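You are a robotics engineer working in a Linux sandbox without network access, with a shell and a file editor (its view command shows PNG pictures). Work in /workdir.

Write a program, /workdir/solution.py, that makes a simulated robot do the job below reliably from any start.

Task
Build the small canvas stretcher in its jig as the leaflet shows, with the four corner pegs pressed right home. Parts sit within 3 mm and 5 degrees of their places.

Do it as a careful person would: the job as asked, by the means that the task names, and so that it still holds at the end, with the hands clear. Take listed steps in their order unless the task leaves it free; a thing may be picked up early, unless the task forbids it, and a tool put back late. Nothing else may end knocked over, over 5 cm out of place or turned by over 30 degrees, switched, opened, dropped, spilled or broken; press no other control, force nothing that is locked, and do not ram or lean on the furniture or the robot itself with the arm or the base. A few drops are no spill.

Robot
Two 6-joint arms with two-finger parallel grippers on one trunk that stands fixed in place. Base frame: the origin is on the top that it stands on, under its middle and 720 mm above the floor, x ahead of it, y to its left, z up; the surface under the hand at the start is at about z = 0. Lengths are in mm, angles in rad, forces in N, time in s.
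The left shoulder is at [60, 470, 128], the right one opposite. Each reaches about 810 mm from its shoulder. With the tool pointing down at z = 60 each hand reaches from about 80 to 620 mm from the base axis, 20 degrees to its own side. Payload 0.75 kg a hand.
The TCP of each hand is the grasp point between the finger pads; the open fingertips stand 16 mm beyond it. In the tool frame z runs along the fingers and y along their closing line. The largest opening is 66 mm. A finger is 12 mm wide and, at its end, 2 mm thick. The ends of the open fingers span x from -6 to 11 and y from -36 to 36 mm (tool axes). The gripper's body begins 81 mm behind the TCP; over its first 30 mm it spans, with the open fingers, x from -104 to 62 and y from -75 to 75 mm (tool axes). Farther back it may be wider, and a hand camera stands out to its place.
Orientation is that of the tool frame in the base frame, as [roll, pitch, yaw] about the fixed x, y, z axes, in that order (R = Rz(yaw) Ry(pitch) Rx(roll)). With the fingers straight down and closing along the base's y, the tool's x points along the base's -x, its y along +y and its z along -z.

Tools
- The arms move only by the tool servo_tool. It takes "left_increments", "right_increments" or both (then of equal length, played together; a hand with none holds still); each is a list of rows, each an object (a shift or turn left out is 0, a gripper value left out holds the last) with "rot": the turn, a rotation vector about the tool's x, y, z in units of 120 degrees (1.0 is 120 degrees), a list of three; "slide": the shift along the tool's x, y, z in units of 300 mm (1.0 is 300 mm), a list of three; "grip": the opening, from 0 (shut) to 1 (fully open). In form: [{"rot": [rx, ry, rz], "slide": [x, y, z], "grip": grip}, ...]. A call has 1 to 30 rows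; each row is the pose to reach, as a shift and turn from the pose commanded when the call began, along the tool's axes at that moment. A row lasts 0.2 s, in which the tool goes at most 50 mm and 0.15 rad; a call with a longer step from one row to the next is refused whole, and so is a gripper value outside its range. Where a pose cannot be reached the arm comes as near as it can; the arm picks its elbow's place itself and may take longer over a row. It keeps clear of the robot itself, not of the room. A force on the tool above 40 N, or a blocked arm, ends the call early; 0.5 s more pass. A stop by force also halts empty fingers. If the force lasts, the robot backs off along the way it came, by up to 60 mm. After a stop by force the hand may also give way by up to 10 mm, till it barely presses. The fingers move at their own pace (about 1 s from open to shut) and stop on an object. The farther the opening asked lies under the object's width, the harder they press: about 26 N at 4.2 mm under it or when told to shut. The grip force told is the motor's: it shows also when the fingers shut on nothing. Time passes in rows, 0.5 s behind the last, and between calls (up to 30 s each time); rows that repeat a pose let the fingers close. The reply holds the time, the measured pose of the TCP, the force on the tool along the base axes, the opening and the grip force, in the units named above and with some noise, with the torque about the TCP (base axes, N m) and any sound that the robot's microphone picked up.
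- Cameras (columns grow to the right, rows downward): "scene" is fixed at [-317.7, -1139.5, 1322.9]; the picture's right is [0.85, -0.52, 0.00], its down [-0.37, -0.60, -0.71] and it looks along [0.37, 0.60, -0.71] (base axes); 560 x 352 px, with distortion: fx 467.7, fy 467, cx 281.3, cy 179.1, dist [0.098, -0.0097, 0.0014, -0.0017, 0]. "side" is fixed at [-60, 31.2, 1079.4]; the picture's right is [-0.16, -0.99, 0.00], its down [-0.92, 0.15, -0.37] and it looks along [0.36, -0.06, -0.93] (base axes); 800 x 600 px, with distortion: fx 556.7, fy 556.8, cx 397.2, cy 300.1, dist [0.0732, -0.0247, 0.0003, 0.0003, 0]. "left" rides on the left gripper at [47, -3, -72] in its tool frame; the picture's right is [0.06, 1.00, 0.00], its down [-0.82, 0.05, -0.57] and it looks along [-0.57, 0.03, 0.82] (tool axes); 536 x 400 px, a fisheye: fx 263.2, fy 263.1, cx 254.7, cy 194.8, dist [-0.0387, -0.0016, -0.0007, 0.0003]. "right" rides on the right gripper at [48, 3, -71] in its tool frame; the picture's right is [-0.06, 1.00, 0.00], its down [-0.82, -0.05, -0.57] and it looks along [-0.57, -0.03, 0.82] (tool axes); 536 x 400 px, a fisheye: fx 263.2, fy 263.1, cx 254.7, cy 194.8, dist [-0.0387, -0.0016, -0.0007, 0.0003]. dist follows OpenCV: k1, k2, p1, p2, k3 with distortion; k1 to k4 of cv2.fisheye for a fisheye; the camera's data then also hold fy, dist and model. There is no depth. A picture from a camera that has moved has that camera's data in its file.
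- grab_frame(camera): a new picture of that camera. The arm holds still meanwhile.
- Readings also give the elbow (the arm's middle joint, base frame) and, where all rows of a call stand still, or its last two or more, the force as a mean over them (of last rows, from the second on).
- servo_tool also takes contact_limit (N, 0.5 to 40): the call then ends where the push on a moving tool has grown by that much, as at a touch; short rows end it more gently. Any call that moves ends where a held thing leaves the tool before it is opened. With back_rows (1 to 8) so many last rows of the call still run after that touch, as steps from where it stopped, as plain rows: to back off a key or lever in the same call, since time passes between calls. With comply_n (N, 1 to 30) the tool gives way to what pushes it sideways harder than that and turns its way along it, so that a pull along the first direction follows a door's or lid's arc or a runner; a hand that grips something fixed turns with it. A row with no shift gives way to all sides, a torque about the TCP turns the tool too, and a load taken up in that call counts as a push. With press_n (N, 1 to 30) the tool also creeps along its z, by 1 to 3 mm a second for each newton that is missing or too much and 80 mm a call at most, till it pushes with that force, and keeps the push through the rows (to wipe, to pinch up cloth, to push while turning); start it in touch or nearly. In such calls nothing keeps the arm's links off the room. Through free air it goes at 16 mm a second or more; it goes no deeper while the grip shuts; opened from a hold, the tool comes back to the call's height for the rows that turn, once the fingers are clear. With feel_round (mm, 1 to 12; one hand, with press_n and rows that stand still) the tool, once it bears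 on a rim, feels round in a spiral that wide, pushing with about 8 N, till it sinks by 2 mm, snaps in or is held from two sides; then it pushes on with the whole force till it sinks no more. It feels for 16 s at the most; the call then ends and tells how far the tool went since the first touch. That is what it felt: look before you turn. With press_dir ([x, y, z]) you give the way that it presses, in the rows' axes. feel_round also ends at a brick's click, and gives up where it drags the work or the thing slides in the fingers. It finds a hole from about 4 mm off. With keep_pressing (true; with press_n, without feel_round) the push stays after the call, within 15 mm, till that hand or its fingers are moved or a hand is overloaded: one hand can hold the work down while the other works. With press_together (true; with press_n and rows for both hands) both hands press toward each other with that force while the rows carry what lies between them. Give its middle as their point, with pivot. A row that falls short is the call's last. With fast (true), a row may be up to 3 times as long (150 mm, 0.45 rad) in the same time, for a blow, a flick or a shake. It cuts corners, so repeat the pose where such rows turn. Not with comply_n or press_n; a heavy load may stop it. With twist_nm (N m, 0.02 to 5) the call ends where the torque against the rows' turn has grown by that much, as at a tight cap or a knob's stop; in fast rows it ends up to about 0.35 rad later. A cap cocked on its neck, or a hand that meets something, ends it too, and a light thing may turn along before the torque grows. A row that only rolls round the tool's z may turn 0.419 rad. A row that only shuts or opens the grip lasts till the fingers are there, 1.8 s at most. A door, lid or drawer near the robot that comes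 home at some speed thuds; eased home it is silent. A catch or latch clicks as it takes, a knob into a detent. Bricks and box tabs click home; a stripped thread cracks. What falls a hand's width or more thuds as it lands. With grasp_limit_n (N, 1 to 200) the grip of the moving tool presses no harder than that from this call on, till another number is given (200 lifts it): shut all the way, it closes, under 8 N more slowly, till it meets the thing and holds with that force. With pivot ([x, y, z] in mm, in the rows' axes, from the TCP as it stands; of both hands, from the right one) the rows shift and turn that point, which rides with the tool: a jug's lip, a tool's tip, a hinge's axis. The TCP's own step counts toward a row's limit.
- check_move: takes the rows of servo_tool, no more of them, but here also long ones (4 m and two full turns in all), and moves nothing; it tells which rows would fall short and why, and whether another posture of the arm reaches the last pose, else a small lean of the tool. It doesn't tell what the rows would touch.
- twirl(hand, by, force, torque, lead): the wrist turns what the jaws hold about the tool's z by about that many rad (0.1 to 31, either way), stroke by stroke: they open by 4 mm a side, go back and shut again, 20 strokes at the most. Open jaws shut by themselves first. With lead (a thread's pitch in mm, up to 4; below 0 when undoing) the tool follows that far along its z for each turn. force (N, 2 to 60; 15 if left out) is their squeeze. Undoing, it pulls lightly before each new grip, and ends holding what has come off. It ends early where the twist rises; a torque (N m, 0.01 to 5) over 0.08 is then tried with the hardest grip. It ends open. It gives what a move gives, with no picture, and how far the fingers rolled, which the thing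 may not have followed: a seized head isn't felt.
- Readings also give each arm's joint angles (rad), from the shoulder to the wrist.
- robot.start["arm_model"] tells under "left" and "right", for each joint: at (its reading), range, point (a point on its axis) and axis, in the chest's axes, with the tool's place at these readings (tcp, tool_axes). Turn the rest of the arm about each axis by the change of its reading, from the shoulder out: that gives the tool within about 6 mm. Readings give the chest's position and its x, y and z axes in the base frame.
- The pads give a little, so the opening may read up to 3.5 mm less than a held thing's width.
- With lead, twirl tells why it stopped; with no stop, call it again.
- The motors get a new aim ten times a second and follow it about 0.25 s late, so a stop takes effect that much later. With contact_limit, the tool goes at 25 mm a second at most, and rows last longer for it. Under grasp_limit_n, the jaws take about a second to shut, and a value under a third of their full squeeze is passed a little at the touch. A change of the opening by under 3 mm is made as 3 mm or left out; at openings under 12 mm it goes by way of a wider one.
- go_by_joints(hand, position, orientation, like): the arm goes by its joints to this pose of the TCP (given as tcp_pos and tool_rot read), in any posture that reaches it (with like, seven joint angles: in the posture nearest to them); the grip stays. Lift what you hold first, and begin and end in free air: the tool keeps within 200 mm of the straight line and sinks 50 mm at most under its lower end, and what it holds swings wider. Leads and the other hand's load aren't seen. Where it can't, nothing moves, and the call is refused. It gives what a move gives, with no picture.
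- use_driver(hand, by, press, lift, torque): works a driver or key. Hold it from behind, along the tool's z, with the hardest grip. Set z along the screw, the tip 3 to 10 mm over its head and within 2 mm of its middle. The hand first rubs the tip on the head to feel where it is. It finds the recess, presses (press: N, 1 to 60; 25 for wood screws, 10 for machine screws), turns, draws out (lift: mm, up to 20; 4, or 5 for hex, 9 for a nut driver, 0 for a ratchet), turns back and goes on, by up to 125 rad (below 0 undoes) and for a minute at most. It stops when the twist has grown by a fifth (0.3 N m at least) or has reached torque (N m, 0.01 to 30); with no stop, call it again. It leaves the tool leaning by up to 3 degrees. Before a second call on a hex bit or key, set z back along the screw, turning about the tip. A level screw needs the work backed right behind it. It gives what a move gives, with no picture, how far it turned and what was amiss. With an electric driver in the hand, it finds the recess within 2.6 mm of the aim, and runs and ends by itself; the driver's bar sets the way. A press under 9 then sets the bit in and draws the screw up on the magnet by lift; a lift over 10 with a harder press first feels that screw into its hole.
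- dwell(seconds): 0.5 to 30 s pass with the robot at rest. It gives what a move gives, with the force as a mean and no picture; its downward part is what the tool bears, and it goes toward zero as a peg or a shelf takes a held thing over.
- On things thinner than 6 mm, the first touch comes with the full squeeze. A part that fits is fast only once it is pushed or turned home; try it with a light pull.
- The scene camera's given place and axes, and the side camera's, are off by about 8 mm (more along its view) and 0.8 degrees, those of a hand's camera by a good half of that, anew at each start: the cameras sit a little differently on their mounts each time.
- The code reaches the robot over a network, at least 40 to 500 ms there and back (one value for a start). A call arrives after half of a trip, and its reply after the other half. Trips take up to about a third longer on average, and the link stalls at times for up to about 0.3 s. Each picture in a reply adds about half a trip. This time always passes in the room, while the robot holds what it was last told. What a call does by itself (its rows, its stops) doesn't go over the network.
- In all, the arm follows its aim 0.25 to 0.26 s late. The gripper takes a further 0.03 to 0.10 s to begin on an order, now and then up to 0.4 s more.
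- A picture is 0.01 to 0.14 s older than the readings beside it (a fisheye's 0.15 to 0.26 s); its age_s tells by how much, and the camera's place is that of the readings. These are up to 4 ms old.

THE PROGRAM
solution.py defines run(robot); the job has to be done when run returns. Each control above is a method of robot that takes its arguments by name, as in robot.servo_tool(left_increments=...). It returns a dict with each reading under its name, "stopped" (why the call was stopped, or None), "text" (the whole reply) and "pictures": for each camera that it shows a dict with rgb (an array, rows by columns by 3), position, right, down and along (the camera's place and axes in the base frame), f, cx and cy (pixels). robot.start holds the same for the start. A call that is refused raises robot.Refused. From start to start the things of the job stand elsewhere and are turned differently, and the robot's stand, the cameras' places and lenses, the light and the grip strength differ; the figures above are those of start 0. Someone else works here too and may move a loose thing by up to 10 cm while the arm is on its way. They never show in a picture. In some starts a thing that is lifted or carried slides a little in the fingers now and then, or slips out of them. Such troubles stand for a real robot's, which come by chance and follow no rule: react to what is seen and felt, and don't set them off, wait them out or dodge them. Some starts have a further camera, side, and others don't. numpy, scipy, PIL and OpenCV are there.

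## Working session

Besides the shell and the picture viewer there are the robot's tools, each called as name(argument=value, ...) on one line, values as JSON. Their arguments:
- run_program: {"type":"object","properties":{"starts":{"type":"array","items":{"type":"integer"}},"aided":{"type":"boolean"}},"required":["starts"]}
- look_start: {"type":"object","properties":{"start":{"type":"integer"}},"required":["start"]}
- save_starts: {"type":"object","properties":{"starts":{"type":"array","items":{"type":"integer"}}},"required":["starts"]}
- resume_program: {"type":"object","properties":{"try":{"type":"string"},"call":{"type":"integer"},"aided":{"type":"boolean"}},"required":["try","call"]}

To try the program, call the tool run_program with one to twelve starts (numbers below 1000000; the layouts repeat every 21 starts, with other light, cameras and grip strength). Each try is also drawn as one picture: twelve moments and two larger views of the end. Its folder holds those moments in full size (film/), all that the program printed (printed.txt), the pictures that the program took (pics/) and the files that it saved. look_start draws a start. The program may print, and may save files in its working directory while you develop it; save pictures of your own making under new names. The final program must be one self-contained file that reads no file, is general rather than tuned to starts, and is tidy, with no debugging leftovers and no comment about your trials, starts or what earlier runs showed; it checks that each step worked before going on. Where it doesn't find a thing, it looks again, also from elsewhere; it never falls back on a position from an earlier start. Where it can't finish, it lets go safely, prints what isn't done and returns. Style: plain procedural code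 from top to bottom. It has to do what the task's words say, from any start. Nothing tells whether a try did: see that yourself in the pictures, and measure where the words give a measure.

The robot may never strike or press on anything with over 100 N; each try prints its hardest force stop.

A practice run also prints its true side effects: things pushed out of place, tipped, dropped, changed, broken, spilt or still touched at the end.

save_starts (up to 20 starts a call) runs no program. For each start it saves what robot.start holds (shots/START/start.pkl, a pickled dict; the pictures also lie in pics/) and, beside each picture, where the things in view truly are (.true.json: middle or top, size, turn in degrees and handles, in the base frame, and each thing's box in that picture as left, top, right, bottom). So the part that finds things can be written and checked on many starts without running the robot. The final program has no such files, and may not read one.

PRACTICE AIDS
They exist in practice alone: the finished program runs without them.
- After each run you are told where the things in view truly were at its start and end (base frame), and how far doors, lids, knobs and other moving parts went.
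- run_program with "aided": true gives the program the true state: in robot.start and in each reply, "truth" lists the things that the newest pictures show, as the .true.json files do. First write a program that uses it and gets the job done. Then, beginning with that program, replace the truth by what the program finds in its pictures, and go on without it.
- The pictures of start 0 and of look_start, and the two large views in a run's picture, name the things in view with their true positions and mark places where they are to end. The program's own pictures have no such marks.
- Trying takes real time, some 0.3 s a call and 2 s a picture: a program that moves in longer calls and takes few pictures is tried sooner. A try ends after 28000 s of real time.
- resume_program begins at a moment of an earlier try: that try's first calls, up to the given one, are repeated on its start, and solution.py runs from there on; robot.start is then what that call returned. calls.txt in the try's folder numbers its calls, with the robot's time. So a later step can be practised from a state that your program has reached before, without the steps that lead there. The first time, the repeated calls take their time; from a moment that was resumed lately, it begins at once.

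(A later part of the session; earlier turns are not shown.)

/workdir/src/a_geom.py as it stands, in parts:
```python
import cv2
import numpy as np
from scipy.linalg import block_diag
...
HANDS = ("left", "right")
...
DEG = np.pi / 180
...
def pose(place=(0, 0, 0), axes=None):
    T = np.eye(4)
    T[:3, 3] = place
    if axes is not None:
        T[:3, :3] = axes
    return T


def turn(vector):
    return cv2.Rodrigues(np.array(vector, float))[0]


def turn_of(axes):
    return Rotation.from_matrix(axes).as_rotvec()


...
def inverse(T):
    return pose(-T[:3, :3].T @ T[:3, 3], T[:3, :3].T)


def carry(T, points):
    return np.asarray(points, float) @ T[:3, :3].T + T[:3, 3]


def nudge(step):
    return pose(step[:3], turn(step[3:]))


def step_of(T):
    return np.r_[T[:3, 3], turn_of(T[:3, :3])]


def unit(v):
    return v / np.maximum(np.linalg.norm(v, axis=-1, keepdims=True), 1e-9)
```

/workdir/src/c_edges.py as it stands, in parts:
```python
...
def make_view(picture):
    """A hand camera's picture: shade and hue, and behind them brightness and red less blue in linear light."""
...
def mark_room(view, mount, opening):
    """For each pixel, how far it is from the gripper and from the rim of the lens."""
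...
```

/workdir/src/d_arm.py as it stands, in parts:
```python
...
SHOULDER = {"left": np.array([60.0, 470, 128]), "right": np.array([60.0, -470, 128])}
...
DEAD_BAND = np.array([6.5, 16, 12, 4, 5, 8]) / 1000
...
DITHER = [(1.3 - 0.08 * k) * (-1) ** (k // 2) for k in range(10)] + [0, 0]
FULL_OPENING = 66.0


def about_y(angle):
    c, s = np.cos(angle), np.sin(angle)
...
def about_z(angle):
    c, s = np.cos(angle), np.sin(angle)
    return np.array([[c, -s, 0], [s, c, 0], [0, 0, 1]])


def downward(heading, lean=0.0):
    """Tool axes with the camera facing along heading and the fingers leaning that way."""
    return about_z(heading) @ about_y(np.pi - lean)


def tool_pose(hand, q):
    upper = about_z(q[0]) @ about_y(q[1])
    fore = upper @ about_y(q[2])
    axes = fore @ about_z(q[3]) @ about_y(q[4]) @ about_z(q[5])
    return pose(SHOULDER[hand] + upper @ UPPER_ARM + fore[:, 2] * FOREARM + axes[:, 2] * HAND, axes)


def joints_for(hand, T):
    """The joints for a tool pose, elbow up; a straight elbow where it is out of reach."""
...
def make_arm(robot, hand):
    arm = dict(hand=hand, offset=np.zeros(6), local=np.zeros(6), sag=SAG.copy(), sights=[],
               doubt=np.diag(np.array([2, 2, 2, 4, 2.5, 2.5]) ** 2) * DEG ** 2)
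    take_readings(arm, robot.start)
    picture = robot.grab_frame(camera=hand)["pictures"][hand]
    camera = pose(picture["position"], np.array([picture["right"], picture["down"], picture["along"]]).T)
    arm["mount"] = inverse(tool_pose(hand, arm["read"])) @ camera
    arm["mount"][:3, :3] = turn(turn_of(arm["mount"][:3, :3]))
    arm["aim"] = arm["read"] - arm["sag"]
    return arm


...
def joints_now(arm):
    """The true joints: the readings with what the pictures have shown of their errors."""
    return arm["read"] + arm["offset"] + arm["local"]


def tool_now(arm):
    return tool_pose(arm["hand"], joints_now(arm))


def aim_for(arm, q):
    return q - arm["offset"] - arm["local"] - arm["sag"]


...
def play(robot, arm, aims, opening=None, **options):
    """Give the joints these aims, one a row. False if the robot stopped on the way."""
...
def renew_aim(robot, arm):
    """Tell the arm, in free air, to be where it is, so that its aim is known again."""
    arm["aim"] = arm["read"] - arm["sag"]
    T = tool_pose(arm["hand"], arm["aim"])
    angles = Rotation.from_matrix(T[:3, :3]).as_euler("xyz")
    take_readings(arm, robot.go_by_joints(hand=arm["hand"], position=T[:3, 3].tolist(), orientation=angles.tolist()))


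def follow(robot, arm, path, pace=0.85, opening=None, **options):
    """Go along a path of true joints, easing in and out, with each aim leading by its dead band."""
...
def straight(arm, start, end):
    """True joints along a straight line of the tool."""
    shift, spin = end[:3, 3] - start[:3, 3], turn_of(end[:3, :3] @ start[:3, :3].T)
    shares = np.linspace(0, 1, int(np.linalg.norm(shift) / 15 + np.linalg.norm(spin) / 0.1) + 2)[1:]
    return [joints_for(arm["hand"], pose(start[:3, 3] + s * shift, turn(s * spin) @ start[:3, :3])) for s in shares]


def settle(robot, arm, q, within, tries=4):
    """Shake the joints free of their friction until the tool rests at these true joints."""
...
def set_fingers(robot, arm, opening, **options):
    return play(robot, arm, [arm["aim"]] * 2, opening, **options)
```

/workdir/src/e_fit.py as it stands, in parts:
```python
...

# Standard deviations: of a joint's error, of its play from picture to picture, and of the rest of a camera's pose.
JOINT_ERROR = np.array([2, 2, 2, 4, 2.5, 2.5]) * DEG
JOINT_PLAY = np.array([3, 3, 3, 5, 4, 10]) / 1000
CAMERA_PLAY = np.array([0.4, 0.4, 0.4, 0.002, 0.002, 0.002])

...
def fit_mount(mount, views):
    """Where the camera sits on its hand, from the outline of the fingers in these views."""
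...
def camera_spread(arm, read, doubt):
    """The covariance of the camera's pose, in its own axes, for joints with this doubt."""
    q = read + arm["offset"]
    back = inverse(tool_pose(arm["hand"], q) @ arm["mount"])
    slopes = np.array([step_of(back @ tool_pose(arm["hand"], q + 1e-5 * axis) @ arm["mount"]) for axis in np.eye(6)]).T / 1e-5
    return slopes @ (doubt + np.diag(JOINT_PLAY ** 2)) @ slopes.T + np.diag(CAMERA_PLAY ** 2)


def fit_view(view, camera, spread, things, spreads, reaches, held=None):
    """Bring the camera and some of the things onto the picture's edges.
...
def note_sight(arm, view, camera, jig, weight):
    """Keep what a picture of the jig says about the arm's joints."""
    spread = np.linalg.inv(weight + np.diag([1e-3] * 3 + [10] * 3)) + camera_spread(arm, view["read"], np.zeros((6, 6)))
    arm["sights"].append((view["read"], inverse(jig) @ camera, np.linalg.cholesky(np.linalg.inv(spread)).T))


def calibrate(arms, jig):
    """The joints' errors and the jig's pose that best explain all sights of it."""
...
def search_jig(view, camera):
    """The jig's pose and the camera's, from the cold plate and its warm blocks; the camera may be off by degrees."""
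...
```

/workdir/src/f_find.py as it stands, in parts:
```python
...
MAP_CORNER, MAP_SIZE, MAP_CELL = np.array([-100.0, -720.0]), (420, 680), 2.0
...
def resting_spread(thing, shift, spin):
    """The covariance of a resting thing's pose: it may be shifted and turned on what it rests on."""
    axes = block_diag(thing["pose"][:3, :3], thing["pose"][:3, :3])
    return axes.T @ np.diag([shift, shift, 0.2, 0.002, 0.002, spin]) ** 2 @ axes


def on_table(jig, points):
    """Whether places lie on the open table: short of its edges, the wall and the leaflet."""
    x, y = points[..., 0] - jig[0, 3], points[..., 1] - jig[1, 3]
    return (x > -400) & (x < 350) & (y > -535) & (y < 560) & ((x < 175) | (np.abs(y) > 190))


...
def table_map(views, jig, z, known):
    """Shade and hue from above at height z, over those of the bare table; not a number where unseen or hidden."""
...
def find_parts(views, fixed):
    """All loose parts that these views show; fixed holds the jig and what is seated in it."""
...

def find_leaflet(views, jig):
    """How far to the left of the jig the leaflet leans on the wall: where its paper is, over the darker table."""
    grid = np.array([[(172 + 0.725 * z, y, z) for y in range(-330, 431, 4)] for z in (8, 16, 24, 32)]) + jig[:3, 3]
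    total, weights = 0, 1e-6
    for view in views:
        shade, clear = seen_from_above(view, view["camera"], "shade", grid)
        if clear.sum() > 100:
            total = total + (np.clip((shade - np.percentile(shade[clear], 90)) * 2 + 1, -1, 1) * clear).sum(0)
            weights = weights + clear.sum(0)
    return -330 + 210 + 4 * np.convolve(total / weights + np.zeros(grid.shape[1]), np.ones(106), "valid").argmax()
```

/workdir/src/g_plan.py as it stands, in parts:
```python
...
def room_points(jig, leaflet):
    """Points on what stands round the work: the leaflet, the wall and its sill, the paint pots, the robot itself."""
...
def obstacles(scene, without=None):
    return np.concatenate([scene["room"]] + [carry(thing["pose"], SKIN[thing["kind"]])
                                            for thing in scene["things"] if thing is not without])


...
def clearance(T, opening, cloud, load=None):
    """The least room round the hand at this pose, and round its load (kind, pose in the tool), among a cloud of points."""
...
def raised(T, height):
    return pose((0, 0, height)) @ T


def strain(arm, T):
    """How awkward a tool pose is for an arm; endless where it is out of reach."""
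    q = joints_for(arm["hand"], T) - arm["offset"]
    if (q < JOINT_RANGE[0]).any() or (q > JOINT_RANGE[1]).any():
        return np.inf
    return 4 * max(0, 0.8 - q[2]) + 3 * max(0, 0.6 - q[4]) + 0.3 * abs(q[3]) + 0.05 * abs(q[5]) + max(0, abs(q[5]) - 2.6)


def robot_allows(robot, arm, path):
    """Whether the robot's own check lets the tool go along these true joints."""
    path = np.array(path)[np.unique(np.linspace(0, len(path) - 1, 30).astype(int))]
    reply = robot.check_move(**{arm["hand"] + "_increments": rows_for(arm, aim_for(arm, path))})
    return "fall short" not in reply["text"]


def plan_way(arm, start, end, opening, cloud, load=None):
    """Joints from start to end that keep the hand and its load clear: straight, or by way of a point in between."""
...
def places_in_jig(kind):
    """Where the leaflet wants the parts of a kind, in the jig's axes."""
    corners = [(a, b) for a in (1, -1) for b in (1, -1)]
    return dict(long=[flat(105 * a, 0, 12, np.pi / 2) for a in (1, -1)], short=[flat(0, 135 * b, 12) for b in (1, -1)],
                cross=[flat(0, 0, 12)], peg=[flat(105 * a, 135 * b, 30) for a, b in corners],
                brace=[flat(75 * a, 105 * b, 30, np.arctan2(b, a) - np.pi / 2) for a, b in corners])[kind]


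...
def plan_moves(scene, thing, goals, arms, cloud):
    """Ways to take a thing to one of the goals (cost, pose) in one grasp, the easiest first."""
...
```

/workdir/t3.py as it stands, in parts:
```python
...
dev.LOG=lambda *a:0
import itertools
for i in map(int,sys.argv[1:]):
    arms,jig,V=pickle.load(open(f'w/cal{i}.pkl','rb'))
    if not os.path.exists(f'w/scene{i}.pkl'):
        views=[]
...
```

```bash
cd /workdir; python3 - <<'E'
s=open('/workdir/src/f_find.py').read()
a=s.index('def find_leaflet')
s=s[:a]+'''def find_leaflet(views, jig):
    """How far to the left of the jig the leaflet leans on the wall: where the bright strip of its foot is."""
    shade = table_map(views, jig, 14, [])[..., 0]
    row, column = np.int32((jig[:2, 3] + (180, -290) - MAP_CORNER) / MAP_CELL)
    paper = np.nan_to_num(np.clip(shade[row:row + 6, max(column, 0):column + 350] * 3 - 1, -1, 1)).mean(0)
    return (max(column, 0) + np.convolve(paper, np.ones(211), "valid").argmax() + 105) * MAP_CELL + MAP_CORNER[1] - jig[1, 3]
'''
s=s.replace("((x < 175) | (np.abs(y) > 190))","((x < 195) | (np.abs(y) > 180))")
open('/workdir/src/f_find.py','w').write(s)
s=open('/workdir/src/d_arm.py').read()
s=s.replace("doubt=np.diag(np.array([2, 2, 2, 4, 2.5, 2.5]) ** 2) * DEG ** 2)","doubt=np.diag(JOINT_ERROR ** 2), parked=False)")
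s=s.replace("FULL_OPENING = 66.0","""FULL_OPENING = 66.0
# Standard deviations of a joint reading's steady error, and of its play from picture to picture.
JOINT_ERROR = np.array([2, 2, 2, 4, 2.5, 2.5]) * DEG
JOINT_PLAY = np.array([3, 3, 3, 5, 4, 10]) / 1000""")
open('/workdir/src/d_arm.py','w').write(s)
s=open('/workdir/src/e_fit.py').read()
s=s.replace("""# Standard deviations: of a joint's error, of its play from picture to picture, and of the rest of a camera's pose.
JOINT_ERROR = np.array([2, 2, 2, 4, 2.5, 2.5]) * DEG
JOINT_PLAY = np.array([3, 3, 3, 5, 4, 10]) / 1000
""","""# Standard deviations of what the joints leave unexplained in a camera's pose.
""")
open('/workdir/src/e_fit.py','w').write(s)
E
python3 t2.py 0 1 3 4 6 7 > w/o1 & python3 t2.py 9 11 13 14 16 19 > w/o2; wait; cat w/o1 w/o2 | awk '{$2="";$3="";$4="";print}'
cat > src/h_look.py <<'E'


# ---------------------------------------------------------------- moving about and looking

class Setback(Exception):
    """A step did not work out; the job takes stock and tries again."""


def over_table(arm, swing, radius, z, spin=0.0, lean=0.0):
    """A tool pose at this radius from the arm's shoulder, swung (degrees) from straight ahead toward the other arm."""
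    inward = -DEG if arm["hand"] == "left" else DEG
    place = SHOULDER[arm["hand"]] * (1, 1, 0) + about_z(swing * inward) @ (radius, 0, z)
    return pose(place, downward((swing + spin) * inward, lean * DEG))


def load_of(arm):
    return (arm["load"]["kind"], arm["grip"]) if arm["load"] else None


def travel(robot, scene, arm, T, opening=None):
    """Take the hand through free air to this pose, after parking the other one."""
    for other in scene["arms"]:
        if other is not arm and not other["parked"]:
            park(robot, scene, other)
    arm["parked"] = False
    cross_over(robot, scene, arm, T, opening)


def cross_over(robot, scene, arm, T, opening):
    cloud, widest = obstacles(scene, arm["load"]), max(arm["opening"], opening or 0)
    for path in itertools.islice(plan_way(arm, joints_now(arm), joints_for(arm["hand"], T), widest, cloud, load_of(arm)), 8):
        if robot_allows(robot, arm, path):
            if not follow(robot, arm, path, 0.7 if arm["load"] else 0.85, opening):
                raise Setback(f"the {arm['hand']} arm was stopped on its way")
            return
    raise Setback(f"no clear way for the {arm['hand']} arm")


def park(robot, scene, arm):
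    cross_over(robot, scene, arm, over_table(arm, 0, 270, 240), None)
    arm["parked"] = True


def take_view(robot, arm):
    view = make_view(robot.grab_frame(camera=arm["hand"])["pictures"][arm["hand"]])
    view.update(read=arm["read"], opening=arm["opening"])
    return place_view(arm, view)


def place_view(arm, view):
    """Give a view its camera's pose, as far as the arm is known by now."""
    mark_room(view, arm["mount"], view["opening"])
    view.update(camera=tool_pose(arm["hand"], view["read"] + arm["offset"]) @ arm["mount"],
                spread=camera_spread(arm, view["read"], arm["doubt"]))
    return view


def get_bearings(robot, scene, arm):
    """Find where the arm's camera sits, where the jig is, and how far off the arm's joints read."""
    for swing, radius, spin in ((58, 400, 0), (45, 400, 10), (70, 380, -10), (58, 330, 0), (50, 410, 60), (66, 400, -60)):
        travel(robot, scene, arm, over_table(arm, swing, radius, 250, spin, -10), 28)
        narrow = take_view(robot, arm)
        set_fingers(robot, arm, FULL_OPENING)
        view = take_view(robot, arm)
        arm["mount"] = fit_mount(arm["drawn_mount"], [narrow, view])
        found = search_jig(place_view(arm, view), view["camera"])
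        if found:
            break
    else:
        raise Setback("the jig was not found")
    note_sight(arm, view, found[1], found[0], found[2])
    jig = dict(kind="jig", pose=calibrate([arm], found[0]), seated=True)
    side = 1 if arm["hand"] == "left" else -1
    for x, y, z, heading, lean in ((50, 110, 125, -147, 0), (-115, 20, 125, 23, 0), (-15, 20, 115, -60, 22)):
        T = pose(carry(jig["pose"], (x, y * side, z)), downward(heading * side * DEG, lean * DEG))
        while strain(arm, T) > 1.5:
            T[:2, 3] += 15 * unit(SHOULDER[arm["hand"]][:2] - T[:2, 3])
        travel(robot, scene, arm, T)
        settle(robot, arm, joints_for(arm["hand"], T), np.inf)
        view = take_view(robot, arm)
        camera, _, shares, weight = fit_view(view, view["camera"], view["spread"], [jig], {0: None}, (12, 12, 8, 5, 3, 2))
        LOG("bearing", arm["hand"], shares, view=view)
        if shares[0][1] > 0.7:
            note_sight(arm, view, camera, jig["pose"], weight)
            jig["pose"] = calibrate([arm], jig["pose"])
    return jig


def survey_views(robot, scene, arm, jig, round_number):
    """Pictures of an arm's side of the table; each later round takes them from somewhere else."""
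    chance, views, cloud = np.random.default_rng(round_number), [], obstacles(scene)
    far = jig[0, 3] + 80
    stands = [(58, 390, 250, 0, -12), (95, 220, 250, 0, -15), (42, 290, 240, 0, -15), (5, 250, 250, 0, -15), (22, far, 230, 0, -10)]
    for stand in stands:
        for _ in range(30):
            T = over_table(arm, *(stand + min(round_number, 1) * chance.uniform((-14, -50, -70, -60, -5), (14, 70, 0, 60, 15))))
            if strain(arm, T) < 2 and clearance(T, FULL_OPENING, cloud) > 30:
                travel(robot, scene, arm, T, FULL_OPENING)
                views.append(take_view(robot, arm))
                break
    return views


def set_up(robot):
    """Learn both arms, the jig and the room, and find the parts."""
    arms = [make_arm(robot, hand) for hand in HANDS]
    scene = dict(arms=arms, things=[], rounds=1, room=np.concatenate([column((0, 0), 52, 0, 55), column((-20, 0), 50, 55, 500)]))
    for arm in arms:
        renew_aim(robot, arm)
    views = []
    for arm in arms[::-1]:
        jig = get_bearings(robot, scene, arm)
        scene["room"] = room_points(jig["pose"], 40)
        views += [(arm, view) for view in survey_views(robot, scene, arm, jig["pose"], 0)]
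    jig["pose"] = calibrate(arms, jig["pose"])
    views = [place_view(arm, view) for arm, view in views]
    scene.update(things=[jig] + find_parts(views, [jig]), room=room_points(jig["pose"], find_leaflet(views, jig["pose"])))
    LOG("found", [(t["kind"], t["pose"][:3, 3].round()) for t in scene["things"]], find_leaflet(views, jig["pose"]), [a["offset"] / DEG for a in arms])
    return scene


def grip_spread(arm, scale):
    """The covariance of the load's pose: it may have slid along the fingers' faces and turned between them."""
    axes = block_diag(arm["grip"][:3, :3], arm["grip"][:3, :3])
    return axes.T @ np.diag(np.array([3, 0.7, 2, 0.025, 0.06, 0.025]) * scale) ** 2 @ axes


def observe(robot, scene, arm, thing, spread, reaches):
    """Look at a thing, loose or in the hand, with the jig and what is seated in it as landmarks.

    Puts right the thing's pose and the hand's if the picture bears them out; gives the share of its edges that fit.
    """
    view = take_view(robot, arm)
    if thing is arm["load"]:
        thing["pose"] = view["camera"] @ inverse(arm["mount"]) @ arm["grip"]
    things = [thing] + [other for other in scene["things"] if other is not thing
                        and np.linalg.norm(other["pose"][:3, 3] - thing["pose"][:3, 3]) < 400]
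    spreads = {0: spread}
    for number, other in enumerate(things):
        if number and other.get("seated"):
            spreads[number] = None if other["kind"] == "jig" else resting_spread(other, 0.4, 0.003)
    camera, poses, shares, _ = fit_view(view, view["camera"], view["spread"], things, spreads, reaches, 0 if thing is arm["load"] else None)
    share = shares[0][1] * (shares[0][0] >= 15)
    LOG("observe", thing["kind"], {things[n]["kind"][:2] + str(n): (int(c), round(float(s), 2)) for n, (c, s) in shares.items() if c}, "cam", step_of(inverse(view["camera"]) @ camera) * D6, "thing", step_of(inverse(thing["pose"]) @ poses[0]) * D6, view=view)
    if share > 0.6:
        tool = camera @ inverse(arm["mount"])
        arm["local"] = joints_for(arm["hand"], tool) - view["read"] - arm["offset"]
        for number in spreads:
            things[number]["seen"] = poses[number]
        thing["pose"] = poses[0]
        if thing is arm["load"]:
            arm["grip"] = inverse(tool) @ thing["pose"]
    return share
E
python3 - <<'E'
s=open('/workdir/src/d_arm.py').read()
s=s.replace("parked=False)","parked=False, load=None)")
s=s.replace('''    arm["mount"] = inverse(tool_pose(hand, arm["read"])) @ camera
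    arm["mount"][:3, :3] = turn(turn_of(arm["mount"][:3, :3]))
''','''    arm["mount"] = arm["drawn_mount"] = nudge(step_of(inverse(tool_pose(hand, arm["read"])) @ camera))
''')
open('/workdir/src/d_arm.py','w').write(s)
s=open('/workdir/src/a_geom.py').read()
s=s.replace("import cv2\n","import itertools\n\nimport cv2\n",1)
open('/workdir/src/a_geom.py','w').write(s)
E
cat > devhead.py <<'E'
import pickle,time,sys,base64,traceback
np.set_printoptions(linewidth=250,suppress=True,precision=2)
D6=np.array([1,1,1,57.3,57.3,57.3]); DEV=dict(n=0,t=0,calls=0,f=None)
def LOG(*a,view=None):
    if DEV['f'] is None: DEV['f']=open('log.txt','w')
    tag=''
    if view is not None:
        DEV['n']+=1; tag=' #%d'%DEV['n']; s=2
        m=cv2.resize(view['rgb'][...,::-1].astype(np.uint8),None,fx=s,fy=s,interpolation=cv2.INTER_CUBIC); E=view.get('fit')
        for p,ok in zip(E['pixel'],E['fitting']) if E else (): cv2.circle(m,tuple(np.round((p+0.5)*s-0.5).astype(int).tolist()),1,(0,255,0) if ok else (0,0,255),-1)
        cv2.imwrite('v%03d.jpg'%DEV['n'],m,[cv2.IMWRITE_JPEG_QUALITY,88])
    DEV['f'].write('%d %.0f '%(DEV['calls'],DEV['t'])+' '.join(('%.2f'%x if isinstance(x,float) else str(x)) for x in a).replace('array','').replace('np.float64','')+tag+'\n'); DEV['f'].flush()
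class Spy:
    def __init__(s,r): s.r=r; s.start=r.start; s.Refused=r.Refused
    def __getattr__(s,n):
        def f(**k):
            DEV['calls']+=1; r=getattr(s.r,n)(**k); DEV['t']=r.get('time_s',DEV['t']); DEV['last']=r
            if r.get('stopped'): LOG('STOPPED',n,r['stopped'])
            for key in r:
                if 'sound' in key and r[key]: LOG('SOUND',r[key])
            return r
        return f
def SAVE(scene,name): pickle.dump((DEV['calls'],scene),open(name+'.pkl','wb')); LOG('SAVED',name)
E
cat > src/i_pick.py <<'E'


# ---------------------------------------------------------------- taking a part

def go_straight(robot, arm, T, pace=0.4, opening=None):
    if not follow(robot, arm, straight(arm, tool_now(arm), T), pace, opening):
        raise Setback(f"the {arm['hand']} arm met something")


def miss_of(arm, T):
    """How far the tool is from this pose, along the base's axes."""
    return tool_now(arm)[:3, 3] - T[:3, 3]


def check_hold(arm, width):
    if not width - 4.5 < arm["opening"] < width + 2.5:
        raise Setback("the part is not in the fingers")


def pick(robot, scene, move):
    thing, arm = move["thing"], move["arm"]
    grip = inverse(move["pick"]) @ thing["pose"]
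    travel(robot, scene, arm, raised(move["pick"], 55), FULL_OPENING)
    settle(robot, arm, joints_for(arm["hand"], raised(move["pick"], 55)), np.inf)
    if observe(robot, scene, arm, thing, resting_spread(thing, 4, 0.04), (14, 10, 6, 3, 2)) < 0.6:
        raise Setback("a part is not where it was")
    target = thing["pose"] @ inverse(grip)
    go_straight(robot, arm, raised(target, 26), 0.4, move["opening"])
    settle(robot, arm, joints_for(arm["hand"], raised(target, 26)), 1.5, 2)
    go_straight(robot, arm, target, 0.2)
    LOG("at grasp", miss_of(arm, target), arm["force"])
    set_fingers(robot, arm, 0)
    LOG("closed", miss_of(arm, target), arm["force"], arm["opening"])
    check_hold(arm, move["width"])
    grip = inverse(tool_now(arm)) @ thing["pose"]
    arm.update(load=thing, grip=pose((0, -carry(grip, (0, 0, 0))[1], 0)) @ grip)
    go_straight(robot, arm, raised(target, 62), 0.3)
    LOG("lifted", miss_of(arm, raised(target, 62)), arm["force"], arm["opening"])
    check_hold(arm, move["width"])
E
cat > x2.py <<'E'
ENTRY=dict(long=17.5,short=17.5,cross=18,peg=18,brace=16)
def off(arm,goal): return step_of(inverse(goal)@tool_now(arm)@arm['grip'])*D6
def align(robot,scene,arm,thing,goal,entry):
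    T=raised(goal,entry+16)@inverse(arm['grip'])
    travel(robot,scene,arm,raised(T,28)); go_straight(robot,arm,T); settle(robot,arm,joints_for(arm['hand'],T),np.inf)
    observe(robot,scene,arm,thing,grip_spread(arm,1),(12,8,5,3,2)); LOG('grip',step_of(arm['grip'])[:3],'off',off(arm,goal))
    for k in range(2):
        T=raised(goal,entry-0.5)@inverse(arm['grip']); q=joints_for(arm['hand'],T)
        rad=np.linalg.norm(T[:2,3]-SHOULDER[arm['hand']][:2]); qh=q-np.eye(6)[1]*5.5/rad
        follow(robot,arm,[qh],0.2); settle(robot,arm,qh,0.4,4); LOG('settled',(joints_now(arm)-qh)*1000,arm['sag']*1000)
        observe(robot,scene,arm,thing,grip_spread(arm,0.5),(4,3,2)); LOG('grip',step_of(arm['grip'])[:3],'off',off(arm,goal))
    return q,rad
def run(robot):
    robot=Spy(robot); scene=set_up(robot); SAVE(scene,'s0'); jig=scene['things'][0]
    for kind in ('long','long','short','short','cross'):
        slots=[jig['pose']@p for p in places_in_jig(kind)]
        slots=[s for s in slots if all(np.linalg.norm(t['pose'][:3,3]-s[:3,3])>5 for t in scene['things'] if t['kind']==kind)]
        move=min([m for t in scene['things'] if t['kind']==kind and not t.get('seated') for m in itertools.islice(plan_moves(scene,t,[(0,s) for s in slots],scene['arms'],obstacles(scene,t)),1)],key=lambda m:m['cost'])
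        arm,thing,goal=move['arm'],move['thing'],move['goal']; LOG('MOVE',kind,arm['hand'],goal[:3,3])
        pick(robot,scene,move)
        q,rad=align(robot,scene,arm,thing,goal,ENTRY[kind]); SAVE(scene,'a%d'%DEV['calls'])
        e1=np.eye(6)[1]; a0=arm['aim'].copy()
        play(robot,arm,[a0+e1*(DEAD_BAND[1]+d/rad) for d in (0,2,4,6,8,10,10,10)]); LOG('poke',off(arm,goal),arm['force'])
        for k in range(4):
            z=off(arm,goal)[2]
            if z<1.5: break
            zt=max(z-7,-4); qt=joints_for(arm['hand'],raised(goal,zt)@inverse(arm['grip']))
            base=aim_for(arm,qt)+e1*DEAD_BAND[1]*0.6; amp=1.2+0.3*k
            play(robot,arm,[base+DEAD_BAND*amp*np.array([np.sin(t*1.1),0,np.cos(t*1.1),np.sin(t*1.1),np.cos(t*1.1),np.sin(t*1.7)]) for t in range(18)]+[base,base]); LOG('wiggle',zt,off(arm,goal),arm['force'])
        observe(robot,scene,arm,thing,grip_spread(arm,1),(8,5,3,2)); LOG('final',off(arm,goal))
        play(robot,arm,[arm['read']-arm['sag']]); set_fingers(robot,arm,move['leaving']); arm['load']=None; thing['pose']=goal; thing['seated']=True
        go_straight(robot,arm,raised(tool_now(arm),55)); set_fingers(robot,arm,66)
        observe(robot,scene,arm,thing,np.diag([2,2,2,.02,.02,.02])**2,(8,5,3,2)); LOG('RESULT',step_of(inverse(goal)@thing['pose'])*D6); thing['pose']=goal
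    park(robot,scene,arm); SAVE(scene,'bars')
E
cat > mk.sh <<'E'
#!/bin/bash
cat src/*.py devhead.py "$@" > solution.py; python3 -m pyflakes solution.py 2>/dev/null | grep -v "imported but"; python3 -c "import ast;ast.parse(open('solution.py').read())"
E
chmod +x mk.sh; ./mk.sh x2.py
```

```text
0    MISS [] EXTRA [] leaf 30.358703032820387 []
1    MISS [] EXTRA [] leaf 5.507670077586813 [[597.0, 1.0, 133.0]]
3    MISS [] EXTRA [] leaf -18.34296778146118 []
4    MISS [] EXTRA [] leaf -25.6879808898153 []
6    MISS [] EXTRA [] leaf -3.6928042695315795 []
7    MISS [] EXTRA [] leaf -20.226578235636246 []
9    MISS [] EXTRA [] leaf 79.65671680899499 []
11    MISS [] EXTRA [] leaf -17.870081775896683 []
13    MISS [] EXTRA [] leaf 7.632926932274314 []
14    MISS [] EXTRA [] leaf 12.440797089206056 []
16    MISS [('corner peg', [531.0, -242.0, 5.0])] EXTRA [] leaf 15.95078895035784 [[592.0, 8.0, 133.0]]
19    MISS [] EXTRA [] leaf -92.10699947261351 [[596.0, -100.0, 133.0]]
```

run_program(starts=[4,6,9])

```text
start 4: the program ran to its end; ended at 506 s after 258 calls; force stops 0; side effects: none; picture: runs/009_start4/film.png
truly, at the start (base frame, mm): long stretcher bar middle [371.0, 215.0, 17.0], turned 1.0 degrees; short stretcher bar middle [383.0, 348.0, 17.0], turned 5.0 degrees; long stretcher bar middle [352.0, 281.0, 17.0], turned -2.0 degrees; short stretcher bar middle [328.0, -212.0, 17.0], turned 0.0 degrees; cross bar middle [367.0, 443.0, 9.0], turned 169.0 degrees; small mitred brace middle [123.0, -247.0, 6.0], turned -132.0 degrees; small mitred brace middle [211.0, -351.0, 6.0], turned 91.0 degrees; small mitred brace middle [287.0, -337.0, 6.0], turned -68.0 degrees; small mitred brace middle [368.0, -334.0, 6.0], turned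 90.0 degrees; corner peg middle [397.0, -180.0, 5.0], turned -116.0 degrees; corner peg middle [427.0, -314.0, 24.0], turned -6.0 degrees; corner peg middle [423.0, -354.0, 24.0], turned -6.0 degrees; corner peg middle [354.0, -456.0, 5.0], turned -139.0 degrees; green paint pot middle [323.0, 541.0, 28.0], turned -90.0 degrees; oil bottle middle [403.0, 613.0, 37.0], turned -90.0 degrees; peg block middle [425.0, -334.0, 9.0], turned -96.0 degrees
truly, at the end (base frame, mm): long stretcher bar middle [433.0, 0.0, 29.0], turned -90.0 degrees; short stretcher bar middle [328.0, 135.0, 29.0], turned 0.0 degrees; long stretcher bar middle [223.0, 0.0, 29.0], turned -90.0 degrees; short stretcher bar middle [328.0, -135.0, 29.0], turned 0.0 degrees; cross bar middle [328.0, -1.0, 21.0], turned 180.0 degrees; small mitred brace middle [123.0, -247.0, 6.0], turned -132.0 degrees; small mitred brace middle [211.0, -351.0, 6.0], turned 91.0 degrees; small mitred brace middle [287.0, -337.0, 6.0], turned -68.0 degrees; small mitred brace middle [368.0, -334.0, 6.0], turned 90.0 degrees; corner peg middle [397.0, -180.0, 5.0], turned -116.0 degrees; corner peg middle [427.0, -314.0, 24.0], turned -6.0 degrees; corner peg middle [423.0, -354.0, 24.0], turned -6.0 degrees; corner peg middle [354.0, -456.0, 5.0], turned -139.0 degrees; green paint pot middle [323.0, 541.0, 28.0], turned -90.0 degrees; orange paint pot middle [243.0, 541.0, 28.0], turned -90.0 degrees; red paint pot middle [323.0, 613.0, 28.0], turned -90.0 degrees

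start 6: the program ran to its end; ended at 509 s after 254 calls; force stops 0; side effects: none; picture: runs/009_start6/film.png
truly, at the start (base frame, mm): long stretcher bar middle [334.0, 209.0, 17.0], turned -1.0 degrees; short stretcher bar middle [390.0, 347.0, 17.0], turned -1.0 degrees; long stretcher bar middle [242.0, 261.0, 17.0], turned 2.0 degrees; short stretcher bar middle [330.0, -223.0, 17.0], turned 0.0 degrees; cross bar middle [412.0, 434.0, 9.0], turned -161.0 degrees; small mitred brace middle [103.0, -266.0, 6.0], turned -29.0 degrees; small mitred brace middle [284.0, -339.0, 6.0], turned 113.0 degrees; small mitred brace middle [503.0, -465.0, 6.0], turned 162.0 degrees; small mitred brace middle [371.0, -349.0, 6.0], turned 88.0 degrees; corner peg middle [520.0, -309.0, 5.0], turned -167.0 degrees; corner peg middle [425.0, -314.0, 24.0], turned 5.0 degrees; corner peg middle [429.0, -354.0, 24.0], turned 5.0 degrees; corner peg middle [583.0, -271.0, 5.0], turned -157.0 degrees; green paint pot middle [323.0, 541.0, 28.0], turned -90.0 degrees; peg block middle [427.0, -334.0, 9.0], turned -85.0 degrees; oil bottle middle [403.0, 613.0, 37.0], turned -90.0 degrees
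truly, at the end (base frame, mm): long stretcher bar middle [223.0, 0.0, 29.0], turned -90.0 degrees; short stretcher bar middle [328.0, 135.0, 29.0], turned 0.0 degrees; long stretcher bar middle [433.0, 0.0, 29.0], turned 90.0 degrees; short stretcher bar middle [328.0, -135.0, 29.0], turned 0.0 degrees; cross bar middle [328.0, -1.0, 21.0], turned 180.0 degrees; small mitred brace middle [103.0, -266.0, 6.0], turned -29.0 degrees; small mitred brace middle [284.0, -339.0, 6.0], turned 113.0 degrees; small mitred brace middle [503.0, -465.0, 6.0], turned 162.0 degrees; small mitred brace middle [371.0, -349.0, 6.0], turned 88.0 degrees; corner peg middle [520.0, -309.0, 5.0], turned -167.0 degrees; corner peg middle [425.0, -314.0, 24.0], turned 5.0 degrees; corner peg middle [429.0, -354.0, 24.0], turned 5.0 degrees; corner peg middle [583.0, -271.0, 5.0], turned -157.0 degrees; green paint pot middle [323.0, 541.0, 28.0], turned -90.0 degrees; orange paint pot middle [243.0, 541.0, 28.0], turned -90.0 degrees; red paint pot middle [323.0, 613.0, 28.0], turned -90.0 degrees

start 9: the program ran to its end; ended at 530 s after 255 calls; force stops 0; side effects: none; picture: runs/009_start9/film.png
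truly, at the start (base frame, mm): long stretcher bar middle [270.0, 222.0, 17.0], turned -1.0 degrees; short stretcher bar middle [278.0, 334.0, 17.0], turned 0.0 degrees; long stretcher bar middle [268.0, 280.0, 17.0], turned -3.0 degrees; short stretcher bar middle [310.0, -200.0, 17.0], turned -180.0 degrees; cross bar middle [250.0, 394.0, 9.0], turned 179.0 degrees; small mitred brace middle [45.0, -168.0, 6.0], turned -71.0 degrees; small mitred brace middle [195.0, -343.0, 6.0], turned 80.0 degrees; small mitred brace middle [13.0, -312.0, 6.0], turned -34.0 degrees; small mitred brace middle [467.0, -466.0, 6.0], turned 7.0 degrees; corner peg middle [531.0, -287.0, 5.0], turned -126.0 degrees; corner peg middle [351.0, -251.0, 5.0], turned -100.0 degrees; corner peg middle [296.0, -333.0, 24.0], turned 16.0 degrees; corner peg middle [401.0, -377.0, 5.0], turned -51.0 degrees; green paint pot middle [273.0, 541.0, 28.0], turned -90.0 degrees; oil bottle middle [353.0, 613.0, 37.0], turned -90.0 degrees; red paint pot middle [273.0, 613.0, 28.0], turned -90.0 degrees
truly, at the end (base frame, mm): long stretcher bar middle [383.0, 0.0, 29.0], turned -90.0 degrees; short stretcher bar middle [278.0, 135.0, 29.0], turned 0.0 degrees; long stretcher bar middle [173.0, 0.0, 29.0], turned -90.0 degrees; short stretcher bar middle [278.0, -135.0, 29.0], turned -180.0 degrees; cross bar middle [308.0, 9.0, 32.0], turned -178.0 degrees; small mitred brace middle [45.0, -168.0, 6.0], turned -71.0 degrees; small mitred brace middle [195.0, -343.0, 6.0], turned 80.0 degrees; small mitred brace middle [13.0, -312.0, 6.0], turned -34.0 degrees; small mitred brace middle [467.0, -466.0, 6.0], turned 7.0 degrees; corner peg middle [531.0, -287.0, 5.0], turned -126.0 degrees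; corner peg middle [351.0, -251.0, 5.0], turned -100.0 degrees; corner peg middle [296.0, -333.0, 24.0], turned 16.0 degrees; corner peg middle [401.0, -377.0, 5.0], turned -51.0 degrees; green paint pot middle [273.0, 541.0, 28.0], turned -90.0 degrees; oil bottle middle [353.0, 613.0, 37.0], turned -90.0 degrees; orange paint pot middle [193.0, 541.0, 28.0], turned -90.0 degrees
```

```bash
cd /workdir; cat runs/009_start4/log.txt | cut -c1-230
```

```text
15 17 bearing right {0: (np.int64(418), (0.9545454545454546))} #1
19 27 bearing right {0: (np.int64(448), (0.9375))} #2
23 34 bearing right {0: (np.int64(416), (0.9495192307692307))} #3
49 67 bearing left {0: (np.int64(426), (0.971830985915493))} #4
53 77 bearing left {0: (np.int64(391), (0.989769820971867))} #5
57 84 bearing left {0: (np.int64(399), (0.9523809523809523))} #6
72 100 brace 1.10 [ 131. -248.] 0.96
72 100 block 1.09 [ 436. -330.] 0.94
72 100 brace 1.08 [ 221. -350.] 1.00
72 100 short 1.05 [388. 350.] 0.99
72 100 brace 1.05 [ 296. -335.] 1.00
72 100 brace 1.02 [ 378. -331.] 0.99
72 100 long 0.99 [375. 217.] 0.88
72 100 long 0.97 [356. 283.] 1.00
72 100 short 0.97 [ 336. -209.] 0.98
72 100 cross 0.72 [372. 446.] 0.99
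72 100 standing [0.   1.06 1.12 0.  ] [4.42 5.4  5.5  2.32]
72 100 peg 0.99 [ 365. -453.] 0.93
72 100 peg 0.90 [ 405. -176.] 0.90
72 100 found [('jig', ([334.,   1.,   0.])), ('brace', ([ 131., -248.,   -0.])), ('block', ([ 436., -330.,   -0.])), ('brace', ([ 221., -350.,   -0.])), ('short', ([388., 350.,   0.])), ('brace', ([ 296., -335.,   -0.])), ('brace'
72 100 SAVED s0
72 100 MOVE long left [228.98   0.18  12.  ]
76 118 observe long {'lo0': (216, 0.96), 'ji1': (81, 0.95)} cam [ 0.74  0.06 -0.95  0.14 -0.01  0.31] thing [-0.34  0.52 -0.04 -0.    0.01 -0.27] #7
79 125 at grasp [ 0.48  0.9  -1.72] [ 0.9 -0.2 -1. ]
80 126 closed [ 0.99  0.01 -1.6 ] [ 1.7 -0.7 -0.8] 29.40
81 129 lifted [ 1.68 -0.41  2.99] [ 0.9 -0.7 -0.1] 29.40
86 139 observe long {'lo0': (156, 0.93), 'ji1': (70, 0.94)} cam [ 0.82 -0.04 -0.27 -0.01  0.06 -0.01] thing [ 0.67 -1.2   0.89 -0.29  0.02 -0.09] #8
86 139 grip [29.93  0.32 16.72] off [-0.11 -1.21 30.07 -0.27  0.1   0.14]
91 153 settled [ 1.26  4.83 -4.46  0.87 -4.6   2.57] [ 1.94 24.05 10.36  1.9   0.6   2.02]
92 153 observe long {'lo0': (169, 0.93), 'ji1': (84, 0.98)} cam [ 0.29 -0.17  0.32 -0.05  0.09 -0.2 ] thing [-0.18 -0.28 -0.37  0.02  0.11  0.24] #9
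92 153 grip [29.84  0.3  16.74] off [-2.84 -1.14 20.29 -0.25  0.88  0.11]
97 167 settled [ 1.01 -2.45  2.36  2.34  5.14  1.53] [ 1.49 22.85  9.62  0.58  4.46  2.43]
98 167 observe long {'lo0': (168, 0.94), 'ji1': (89, 0.91)} cam [ 0.42 -0.12  0.58 -0.09  0.08 -0.17] thing [-0.36 -0.44 -0.57 -0.01  0.14  0.21] #10
98 167 grip [29.81  0.3  16.79] off [ 0.59 -0.98 22.75 -0.26  0.34 -0.07]
98 167 SAVED a98
99 169 poke [-0.38 -0.6  11.26 -0.01 -0.11 -0.06] [-1.7  2.8  1.1]
100 174 wiggle 4.26 [-0.86  0.04  1.93 -0.08  0.17  0.06] [ 1.2 -1.3  0.5]
101 178 wiggle -4 [-1.75 -0.24 -1.4  -0.27  0.45  0.  ] [-0.1  0.8  4.3]
102 178 observe long {'lo0': (161, 0.94), 'ji1': (111, 0.95)} cam [ 0.76 -0.25  0.11 -0.16 -0.04 -0.18] thing [-0.09 -0.53 -0.15  0.12 -0.05  0.28] #11
102 178 final [-1.53 -0.33 -1.02 -0.18  0.32  0.09]
107 184 observe long {'lo0': (198, 0.98), 'ji1': (201, 0.97)} cam [ 1.33 -0.31 -0.36 -0.12 -0.27 -0.12] thing [-0.79 -0.37 -0.73 -0.1   0.13 -0.07] #12
107 184 RESULT [-0.79 -0.37 -0.73 -0.1   0.13 -0.07]
107 184 MOVE long left [438.97   2.56  12.  ]
111 192 observe long {'lo0': (216, 0.99), 'ji1': (206, 0.97)} cam [ 0.35 -0.64 -1.65  0.11 -0.04  0.13] thing [-0.69  0.16 -0.08  0.01  0.03 -0.09] #13
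115 202 at grasp [-1.73  2.17 -1.62] [-0.4  0.7 -0.5]
116 203 closed [-1.24  2.46 -1.42] [ 1.7 -0.4 -1.1] 29.40
117 206 lifted [-0.95  0.98  2.17] [-0.5  1.  -0.4] 29.40
122 216 observe long {'lo0': (174, 0.94), 'ji1': (104, 0.88)} cam [ 0.18 -0.77  0.93 -0.02 -0.07 -0.03] thing [ 1.22 -0.22 -0.69  0.09 -0.01 -0.46] #14
122 216 grip [-24.49  -0.28  22.71] off [-1.77  0.18 22.55 -0.62  1.14 -0.15]
127 230 settled [-0.98 -8.28  4.03 -1.05  3.71  3.75] [ 0.4  25.65 12.08  1.98  5.66  2.66]
128 230 observe long {'lo0': (171, 0.94), 'ji1': (90, 0.87)} cam [-0.4  -0.87  1.15  0.04 -0.07 -0.18] thing [ 0.08 -0.49 -1.48 -0.18  0.04  0.11] #15
128 230 grip [-24.38  -0.25  22.69] off [ 0.38 -1.4  25.83  0.27 -0.41 -0.15]
133 244 settled [-2.17 -0.34  0.31  1.99  4.99 -0.39] [ 0.34 25.32 12.43  3.    0.13  0.93]
134 244 observe long {'lo0': (176, 0.94), 'ji1': (92, 0.87)} cam [ 0.   -0.71  0.84  0.01 -0.08 -0.05] thing [ 0.12 -0.15 -1.13 -0.14  0.    0.01] #16
134 244 grip [-24.4   -0.27  22.72] off [ 0.32 -0.53 22.84  0.3  -0.15 -0.22]
134 244 SAVED a134
135 246 poke [ 0.08 -1.45 12.49 -0.29  0.29 -0.31] [-4.5  4.9  0. ]
136 251 wiggle 5.49 [ 1.51 -1.32  8.23 -0.1  -0.16 -0.16] [-3.9  4.   1.6]
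137 256 wiggle 1.23 [ 2.81 -0.95  2.95  0.21 -0.55 -0.22] [ 0.8 -1.3 -0.6]
138 260 wiggle -4 [ 3.01 -1.01 -1.05  0.04 -0.55 -0.25] [-1.6  0.6  0.7]
139 260 observe long {'lo0': (180, 0.94), 'ji1': (124, 0.9)} cam [ 0.42 -0.88  0.67 -0.12 -0.13 -0.06] thing [ 0.21  0.35 -1.18  0.09  0.48  0.23] #17
139 260 final [ 3.18 -0.51 -1.12  0.22 -0.07 -0.01]
144 267 observe long {'lo0': (200, 0.99), 'ji1': (156, 0.96), 'lo7': (41, 0.95)} cam [ 0.54 -1.1  -0.6   0.05 -0.09  0.03] thing [ 1.52 -0.32 -1.22  0.22 -0.02 -0.06] #18
144 267 RESULT [ 1.52 -0.32 -1.22  0.22 -0.02 -0.06]
144 267 MOVE short left [332.45 136.36  12.  ]
148 275 observe short {'sh0': (190, 0.98), 'ji1': (51, 1.0)} cam [ 0.47 -0.07 -1.15  0.14 -0.17  0.44] thing [-1.43  0.36 -0.04  0.   -0.01 -0.5 ] #19
152 285 at grasp [-0.53  0.47 -1.  ] [-0.9  1.  -0.5]
153 287 closed [-0.12 -0.32 -0.79] [-1.1  0.4 -0.4] 29.40
154 289 lifted [ 1.64 -1.    1.9 ] [0.4 0.2 0.2] 29.40
159 297 observe short {'sh0': (160, 0.96), 'ji1': (72, 0.93), 'lo2': (13, 1.0)} cam [-0.36 -0.74 -0.56  0.05 -0.07  0.01] thing [-0.48 -0.37  0.7   0.34 -0.08 -0.07] #20
159 297 grip [ 1.85  0.17 17.5 ] off [-0.49 -0.89 30.22  0.27 -0.04  0.7 ]
164 312 settled [-2.69 -1.03 -0.49 -3.3   4.71 -4.74] [ 0.93 18.03  9.49  0.49  2.68 -0.42]
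165 312 observe short {'sh0': (160, 0.96), 'ji1': (81, 0.94), 'lo2': (15, 1.0)} cam [-0.31 -0.95 -0.58  0.06  0.04 -0.02] thing [-1.14 -0.31 -0.11  0.13  0.1   0.05] #21
165 312 grip [ 1.8   0.19 17.49] off [-1.28 -1.28 22.96 -0.34 -0.16  0.3 ]
170 325 settled [ 1.54  0.13 -0.52  3.44 -0.48  1.75] [ 0.84 19.9   9.33  1.27  3.48  3.19]
171 325 observe short {'sh0': (160, 0.96), 'ji1': (74, 0.93), 'lo2': (14, 1.0)} cam [-0.51 -0.84 -0.53  0.05 -0.   -0.08] thing [-1.07 -0.57 -0.13  0.02  0.01  0.07] #22
171 325 grip [ 1.84  0.22 17.53] off [ 2.09 -0.55 22.55 -0.48 -0.68 -0.07]
171 325 SAVED a171
172 328 poke [ 0.77  0.07 11.33  0.24  0.09 -0.01] [-1.9  1.8  0.5]
173 332 wiggle 4.33 [-0.09 -0.74  3.76 -0.15  0.01  0.17] [-0.8  1.1 -0.2]
174 337 wiggle -3.24 [ 1.22 -1.3  -0.23 -0.32 -0.34  0.06] [ 1.2 -0.5  4.6]
175 337 observe short {'sh0': (142, 0.96), 'ji1': (114, 0.9), 'lo2': (20, 1.0)} cam [-0.26 -0.85  0.12  0.13 -0.    0.01] thing [-0.71 -0.25 -0.73  0.14  0.25  0.11] #23
175 337 final [ 1.54 -0.97 -0.88 -0.13 -0.13  0.11]
180 343 observe short {'sh0': (164, 1.0), 'ji1': (174, 0.84), 'lo2': (102, 0.9)} cam [-0.12 -0.52 -0.07  0.12 -0.06 -0.03] thing [ 0.98 -0.92 -1.11 -0.04 -0.2   0.02] #24
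180 343 RESULT [ 0.98 -0.92 -1.11 -0.04 -0.2   0.02]
180 343 MOVE short right [ 335.51 -133.62   12.  ]
186 353 observe short {'sh0': (196, 1.0), 'ji1': (232, 0.91), 'lo8': (20, 1.0)} cam [-0.23 -0.19 -0.66  0.11  0.22 -0.08] thing [ 0.02 -1.82 -0.05  0.01 -0.   -0.07] #25
190 363 at grasp [-0.59 -1.56 -1.41] [-0.5 -1.3 -0.8]
191 365 closed [-0.3  -1.24 -0.88] [-1.3 -2.4  0.1] 29.40
192 367 lifted [-0.55 -0.65  3.46] [-1.  -1.7 -0.9] 29.40
197 375 observe short {'sh0': (166, 0.94), 'ji1': (72, 0.94), 'lo8': (11, 1.0)} cam [ 0.3  -0.46 -0.25  0.05  0.23 -0.19] thing [ 0.57  0.95  1.    0.79 -0.06  0.07] #26
197 375 grip [ 1.02  0.2  17.01] off [ 0.88 -0.57 33.63  0.55  0.04 -0.15]
202 389 settled [ 0.6  -0.43  0.66  0.07  0.29  0.92] [-1.42 20.26  9.23  1.59  0.53 -0.59]
203 389 observe short {'sh0': (170, 0.93), 'ji1': (75, 0.88), 'lo8': (13, 1.0)} cam [ 0.93 -0.88 -0.58  0.04  0.16 -0.04] thing [-0.78  1.32 -0.15  0.17  0.1   0.13] #27
203 389 grip [ 0.74  0.22 17.07] off [ 0.2   1.5  22.48  0.62 -0.39 -0.18]
208 403 settled [-1.53  0.44  1.45 -1.01  4.15 -1.17] [ 0.11 17.21  9.68  0.8   1.56  0.67]
209 403 observe short {'sh0': (170, 0.93), 'ji1': (77, 0.86), 'lo8': (14, 1.0)} cam [ 0.47 -0.67 -0.26  0.05  0.21 -0.18] thing [-0.7   0.89 -0.23  0.12  0.06  0.27] #28
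209 403 grip [ 0.7   0.23 17.07] off [ 0.85 -1.14 21.78  0.26 -0.26  0.14]
209 403 SAVED a209
210 405 poke [ 0.15 -0.1  12.31 -0.35  0.32  0.08] [-2.  -0.2  0.9]
211 410 wiggle 5.31 [ 0.37 -0.28  4.46 -0.27  0.06  0.01] [-0.6 -2.   0.9]
212 414 wiggle -2.54 [ 1.63  0.54 -0.23  0.26 -0.33 -0.03] [-2.1 -2.6  2.3]
213 414 observe short {'sh0': (149, 0.92), 'ji1': (106, 0.83), 'lo8': (18, 1.0)} cam [ 0.88 -0.81  0.1   0.11  0.21 -0.11] thing [-0.97  1.3  -0.57  0.1   0.5   0.33] #29
213 414 final [ 1.42  0.98 -0.57  0.29  0.13  0.04]
218 420 observe short {'sh0': (173, 0.98), 'ji1': (173, 0.79), 'sh5': (5, 1.0), 'lo8': (92, 0.83)} cam [ 0.51 -0.4   0.11  0.    0.14 -0.08] thing [ 1.07  0.76 -1.11  0.25 -0.2   0.08] #30
218 420 RESULT [ 1.07  0.76 -1.11  0.25 -0.2   0.08]
218 420 MOVE cross left [333.98   1.37  12.  ]
224 430 observe cross {'cr0': (151, 1.0)} cam [ 0.28  1.06 -0.89 -0.19  0.04  0.02] thing [-2.64  1.75 -0.03 -0.    0.    0.01] #31
227 437 at grasp [-0.76 -0.65 -0.82] [-2.9 -0.4  1.6]
228 438 closed [-0.47 -0.14 -0.72] [0.2 0.4 0.8] 29.40
229 441 lifted [0.93 0.23 3.06] [-1.  -0.3 -0.5] 29.40
234 451 observe cross {'cr0': (120, 0.91), 'sh5': (73, 1.0), 'lo8': (45, 0.98), 'sh10': (39, 0.85)} cam [ 0.46 -0.88 -0.06 -0.03  0.15  0.26] thing [ 0.35 -0.85  1.01 -0.18  0.06 -0.14] #32
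234 451 grip [ 1.61  0.1  16.85] off [ 1.26 -2.61 27.04 -1.15 -0.32  0.01]
239 466 settled [-1.83  2.05  0.28  0.21 -5.56 -1.33] [ 0.52 26.13 12.73  1.34 -3.5   0.41]
240 466 observe cross {'cr0': (121, 0.92), 'sh5': (52, 1.0), 'lo8': (44, 0.98), 'sh10': (42, 0.93)} cam [ 0.45 -0.47 -0.32 -0.04  0.15  0.18] thing [ 0.51 -0.71  0.03 -0.25 -0.05 -0.05] #33
240 466 grip [ 1.57  0.1  16.85] off [-0.39  2.17 22.26  0.69  0.34  0.05]
245 479 settled [-1.03 -5.63  5.76 -1.89 -5.26 -0.61] [ 0.03 20.68 14.95 -0.17  0.19  0.38]
246 479 observe cross {'cr0': (120, 0.91), 'sh5': (52, 1.0), 'lo8': (44, 0.95), 'sh10': (48, 0.98)} cam [-0.28 -0.87  0.02 -0.06 -0.03  0.04] thing [ 0.46  0.33 -0.51 -0.03  0.02 -0.04] #34
246 479 grip [ 1.44  0.11 16.88] off [ 0.22  2.45 23.83  1.    0.33  0.02]
246 479 SAVED a246
247 482 poke [ 1.34  0.34  9.97 -0.41 -0.47  0.01] [-5.6  8.3 -0.9]
248 486 wiggle 2.97 [-0.52  1.09  4.09  0.09  0.07  0.02] [-0.9  2.3  2.8]
249 491 wiggle -2.91 [-1.1   1.18  3.81  0.36  0.36  0.02] [-3.5  6.   6.2]
250 496 wiggle -3.19 [-2.08  1.35 -0.79  0.25  0.25  0.02] [-1.   1.6  1.7]
251 496 observe cross {'cr0': (101, 1.0), 'sh5': (18, 1.0), 'lo8': (59, 0.97), 'sh10': (11, 1.0)} cam [-0.18 -0.7   0.39 -0.11  0.27 -0.25] thing [ 0.59 -0.23 -0.49 -0.13 -0.54  0.32] #35
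251 496 final [-2.09  0.79 -0.82  0.12 -0.36  0.39]
256 501 observe cross {'cr0': (139, 0.99), 'ji1': (6, 1.0), 'sh5': (118, 1.0), 'lo8': (223, 0.94), 'sh10': (95, 0.97)} cam [ 0.49 -0.26  0.03  0.04 -0.04  0.01] thing [-0.72  0.47 -1.52 -0.06  0.21 -0.08] #36
256 501 RESULT [-0.72  0.47 -1.52 -0.06  0.21 -0.08]
258 506 SAVED bars
```

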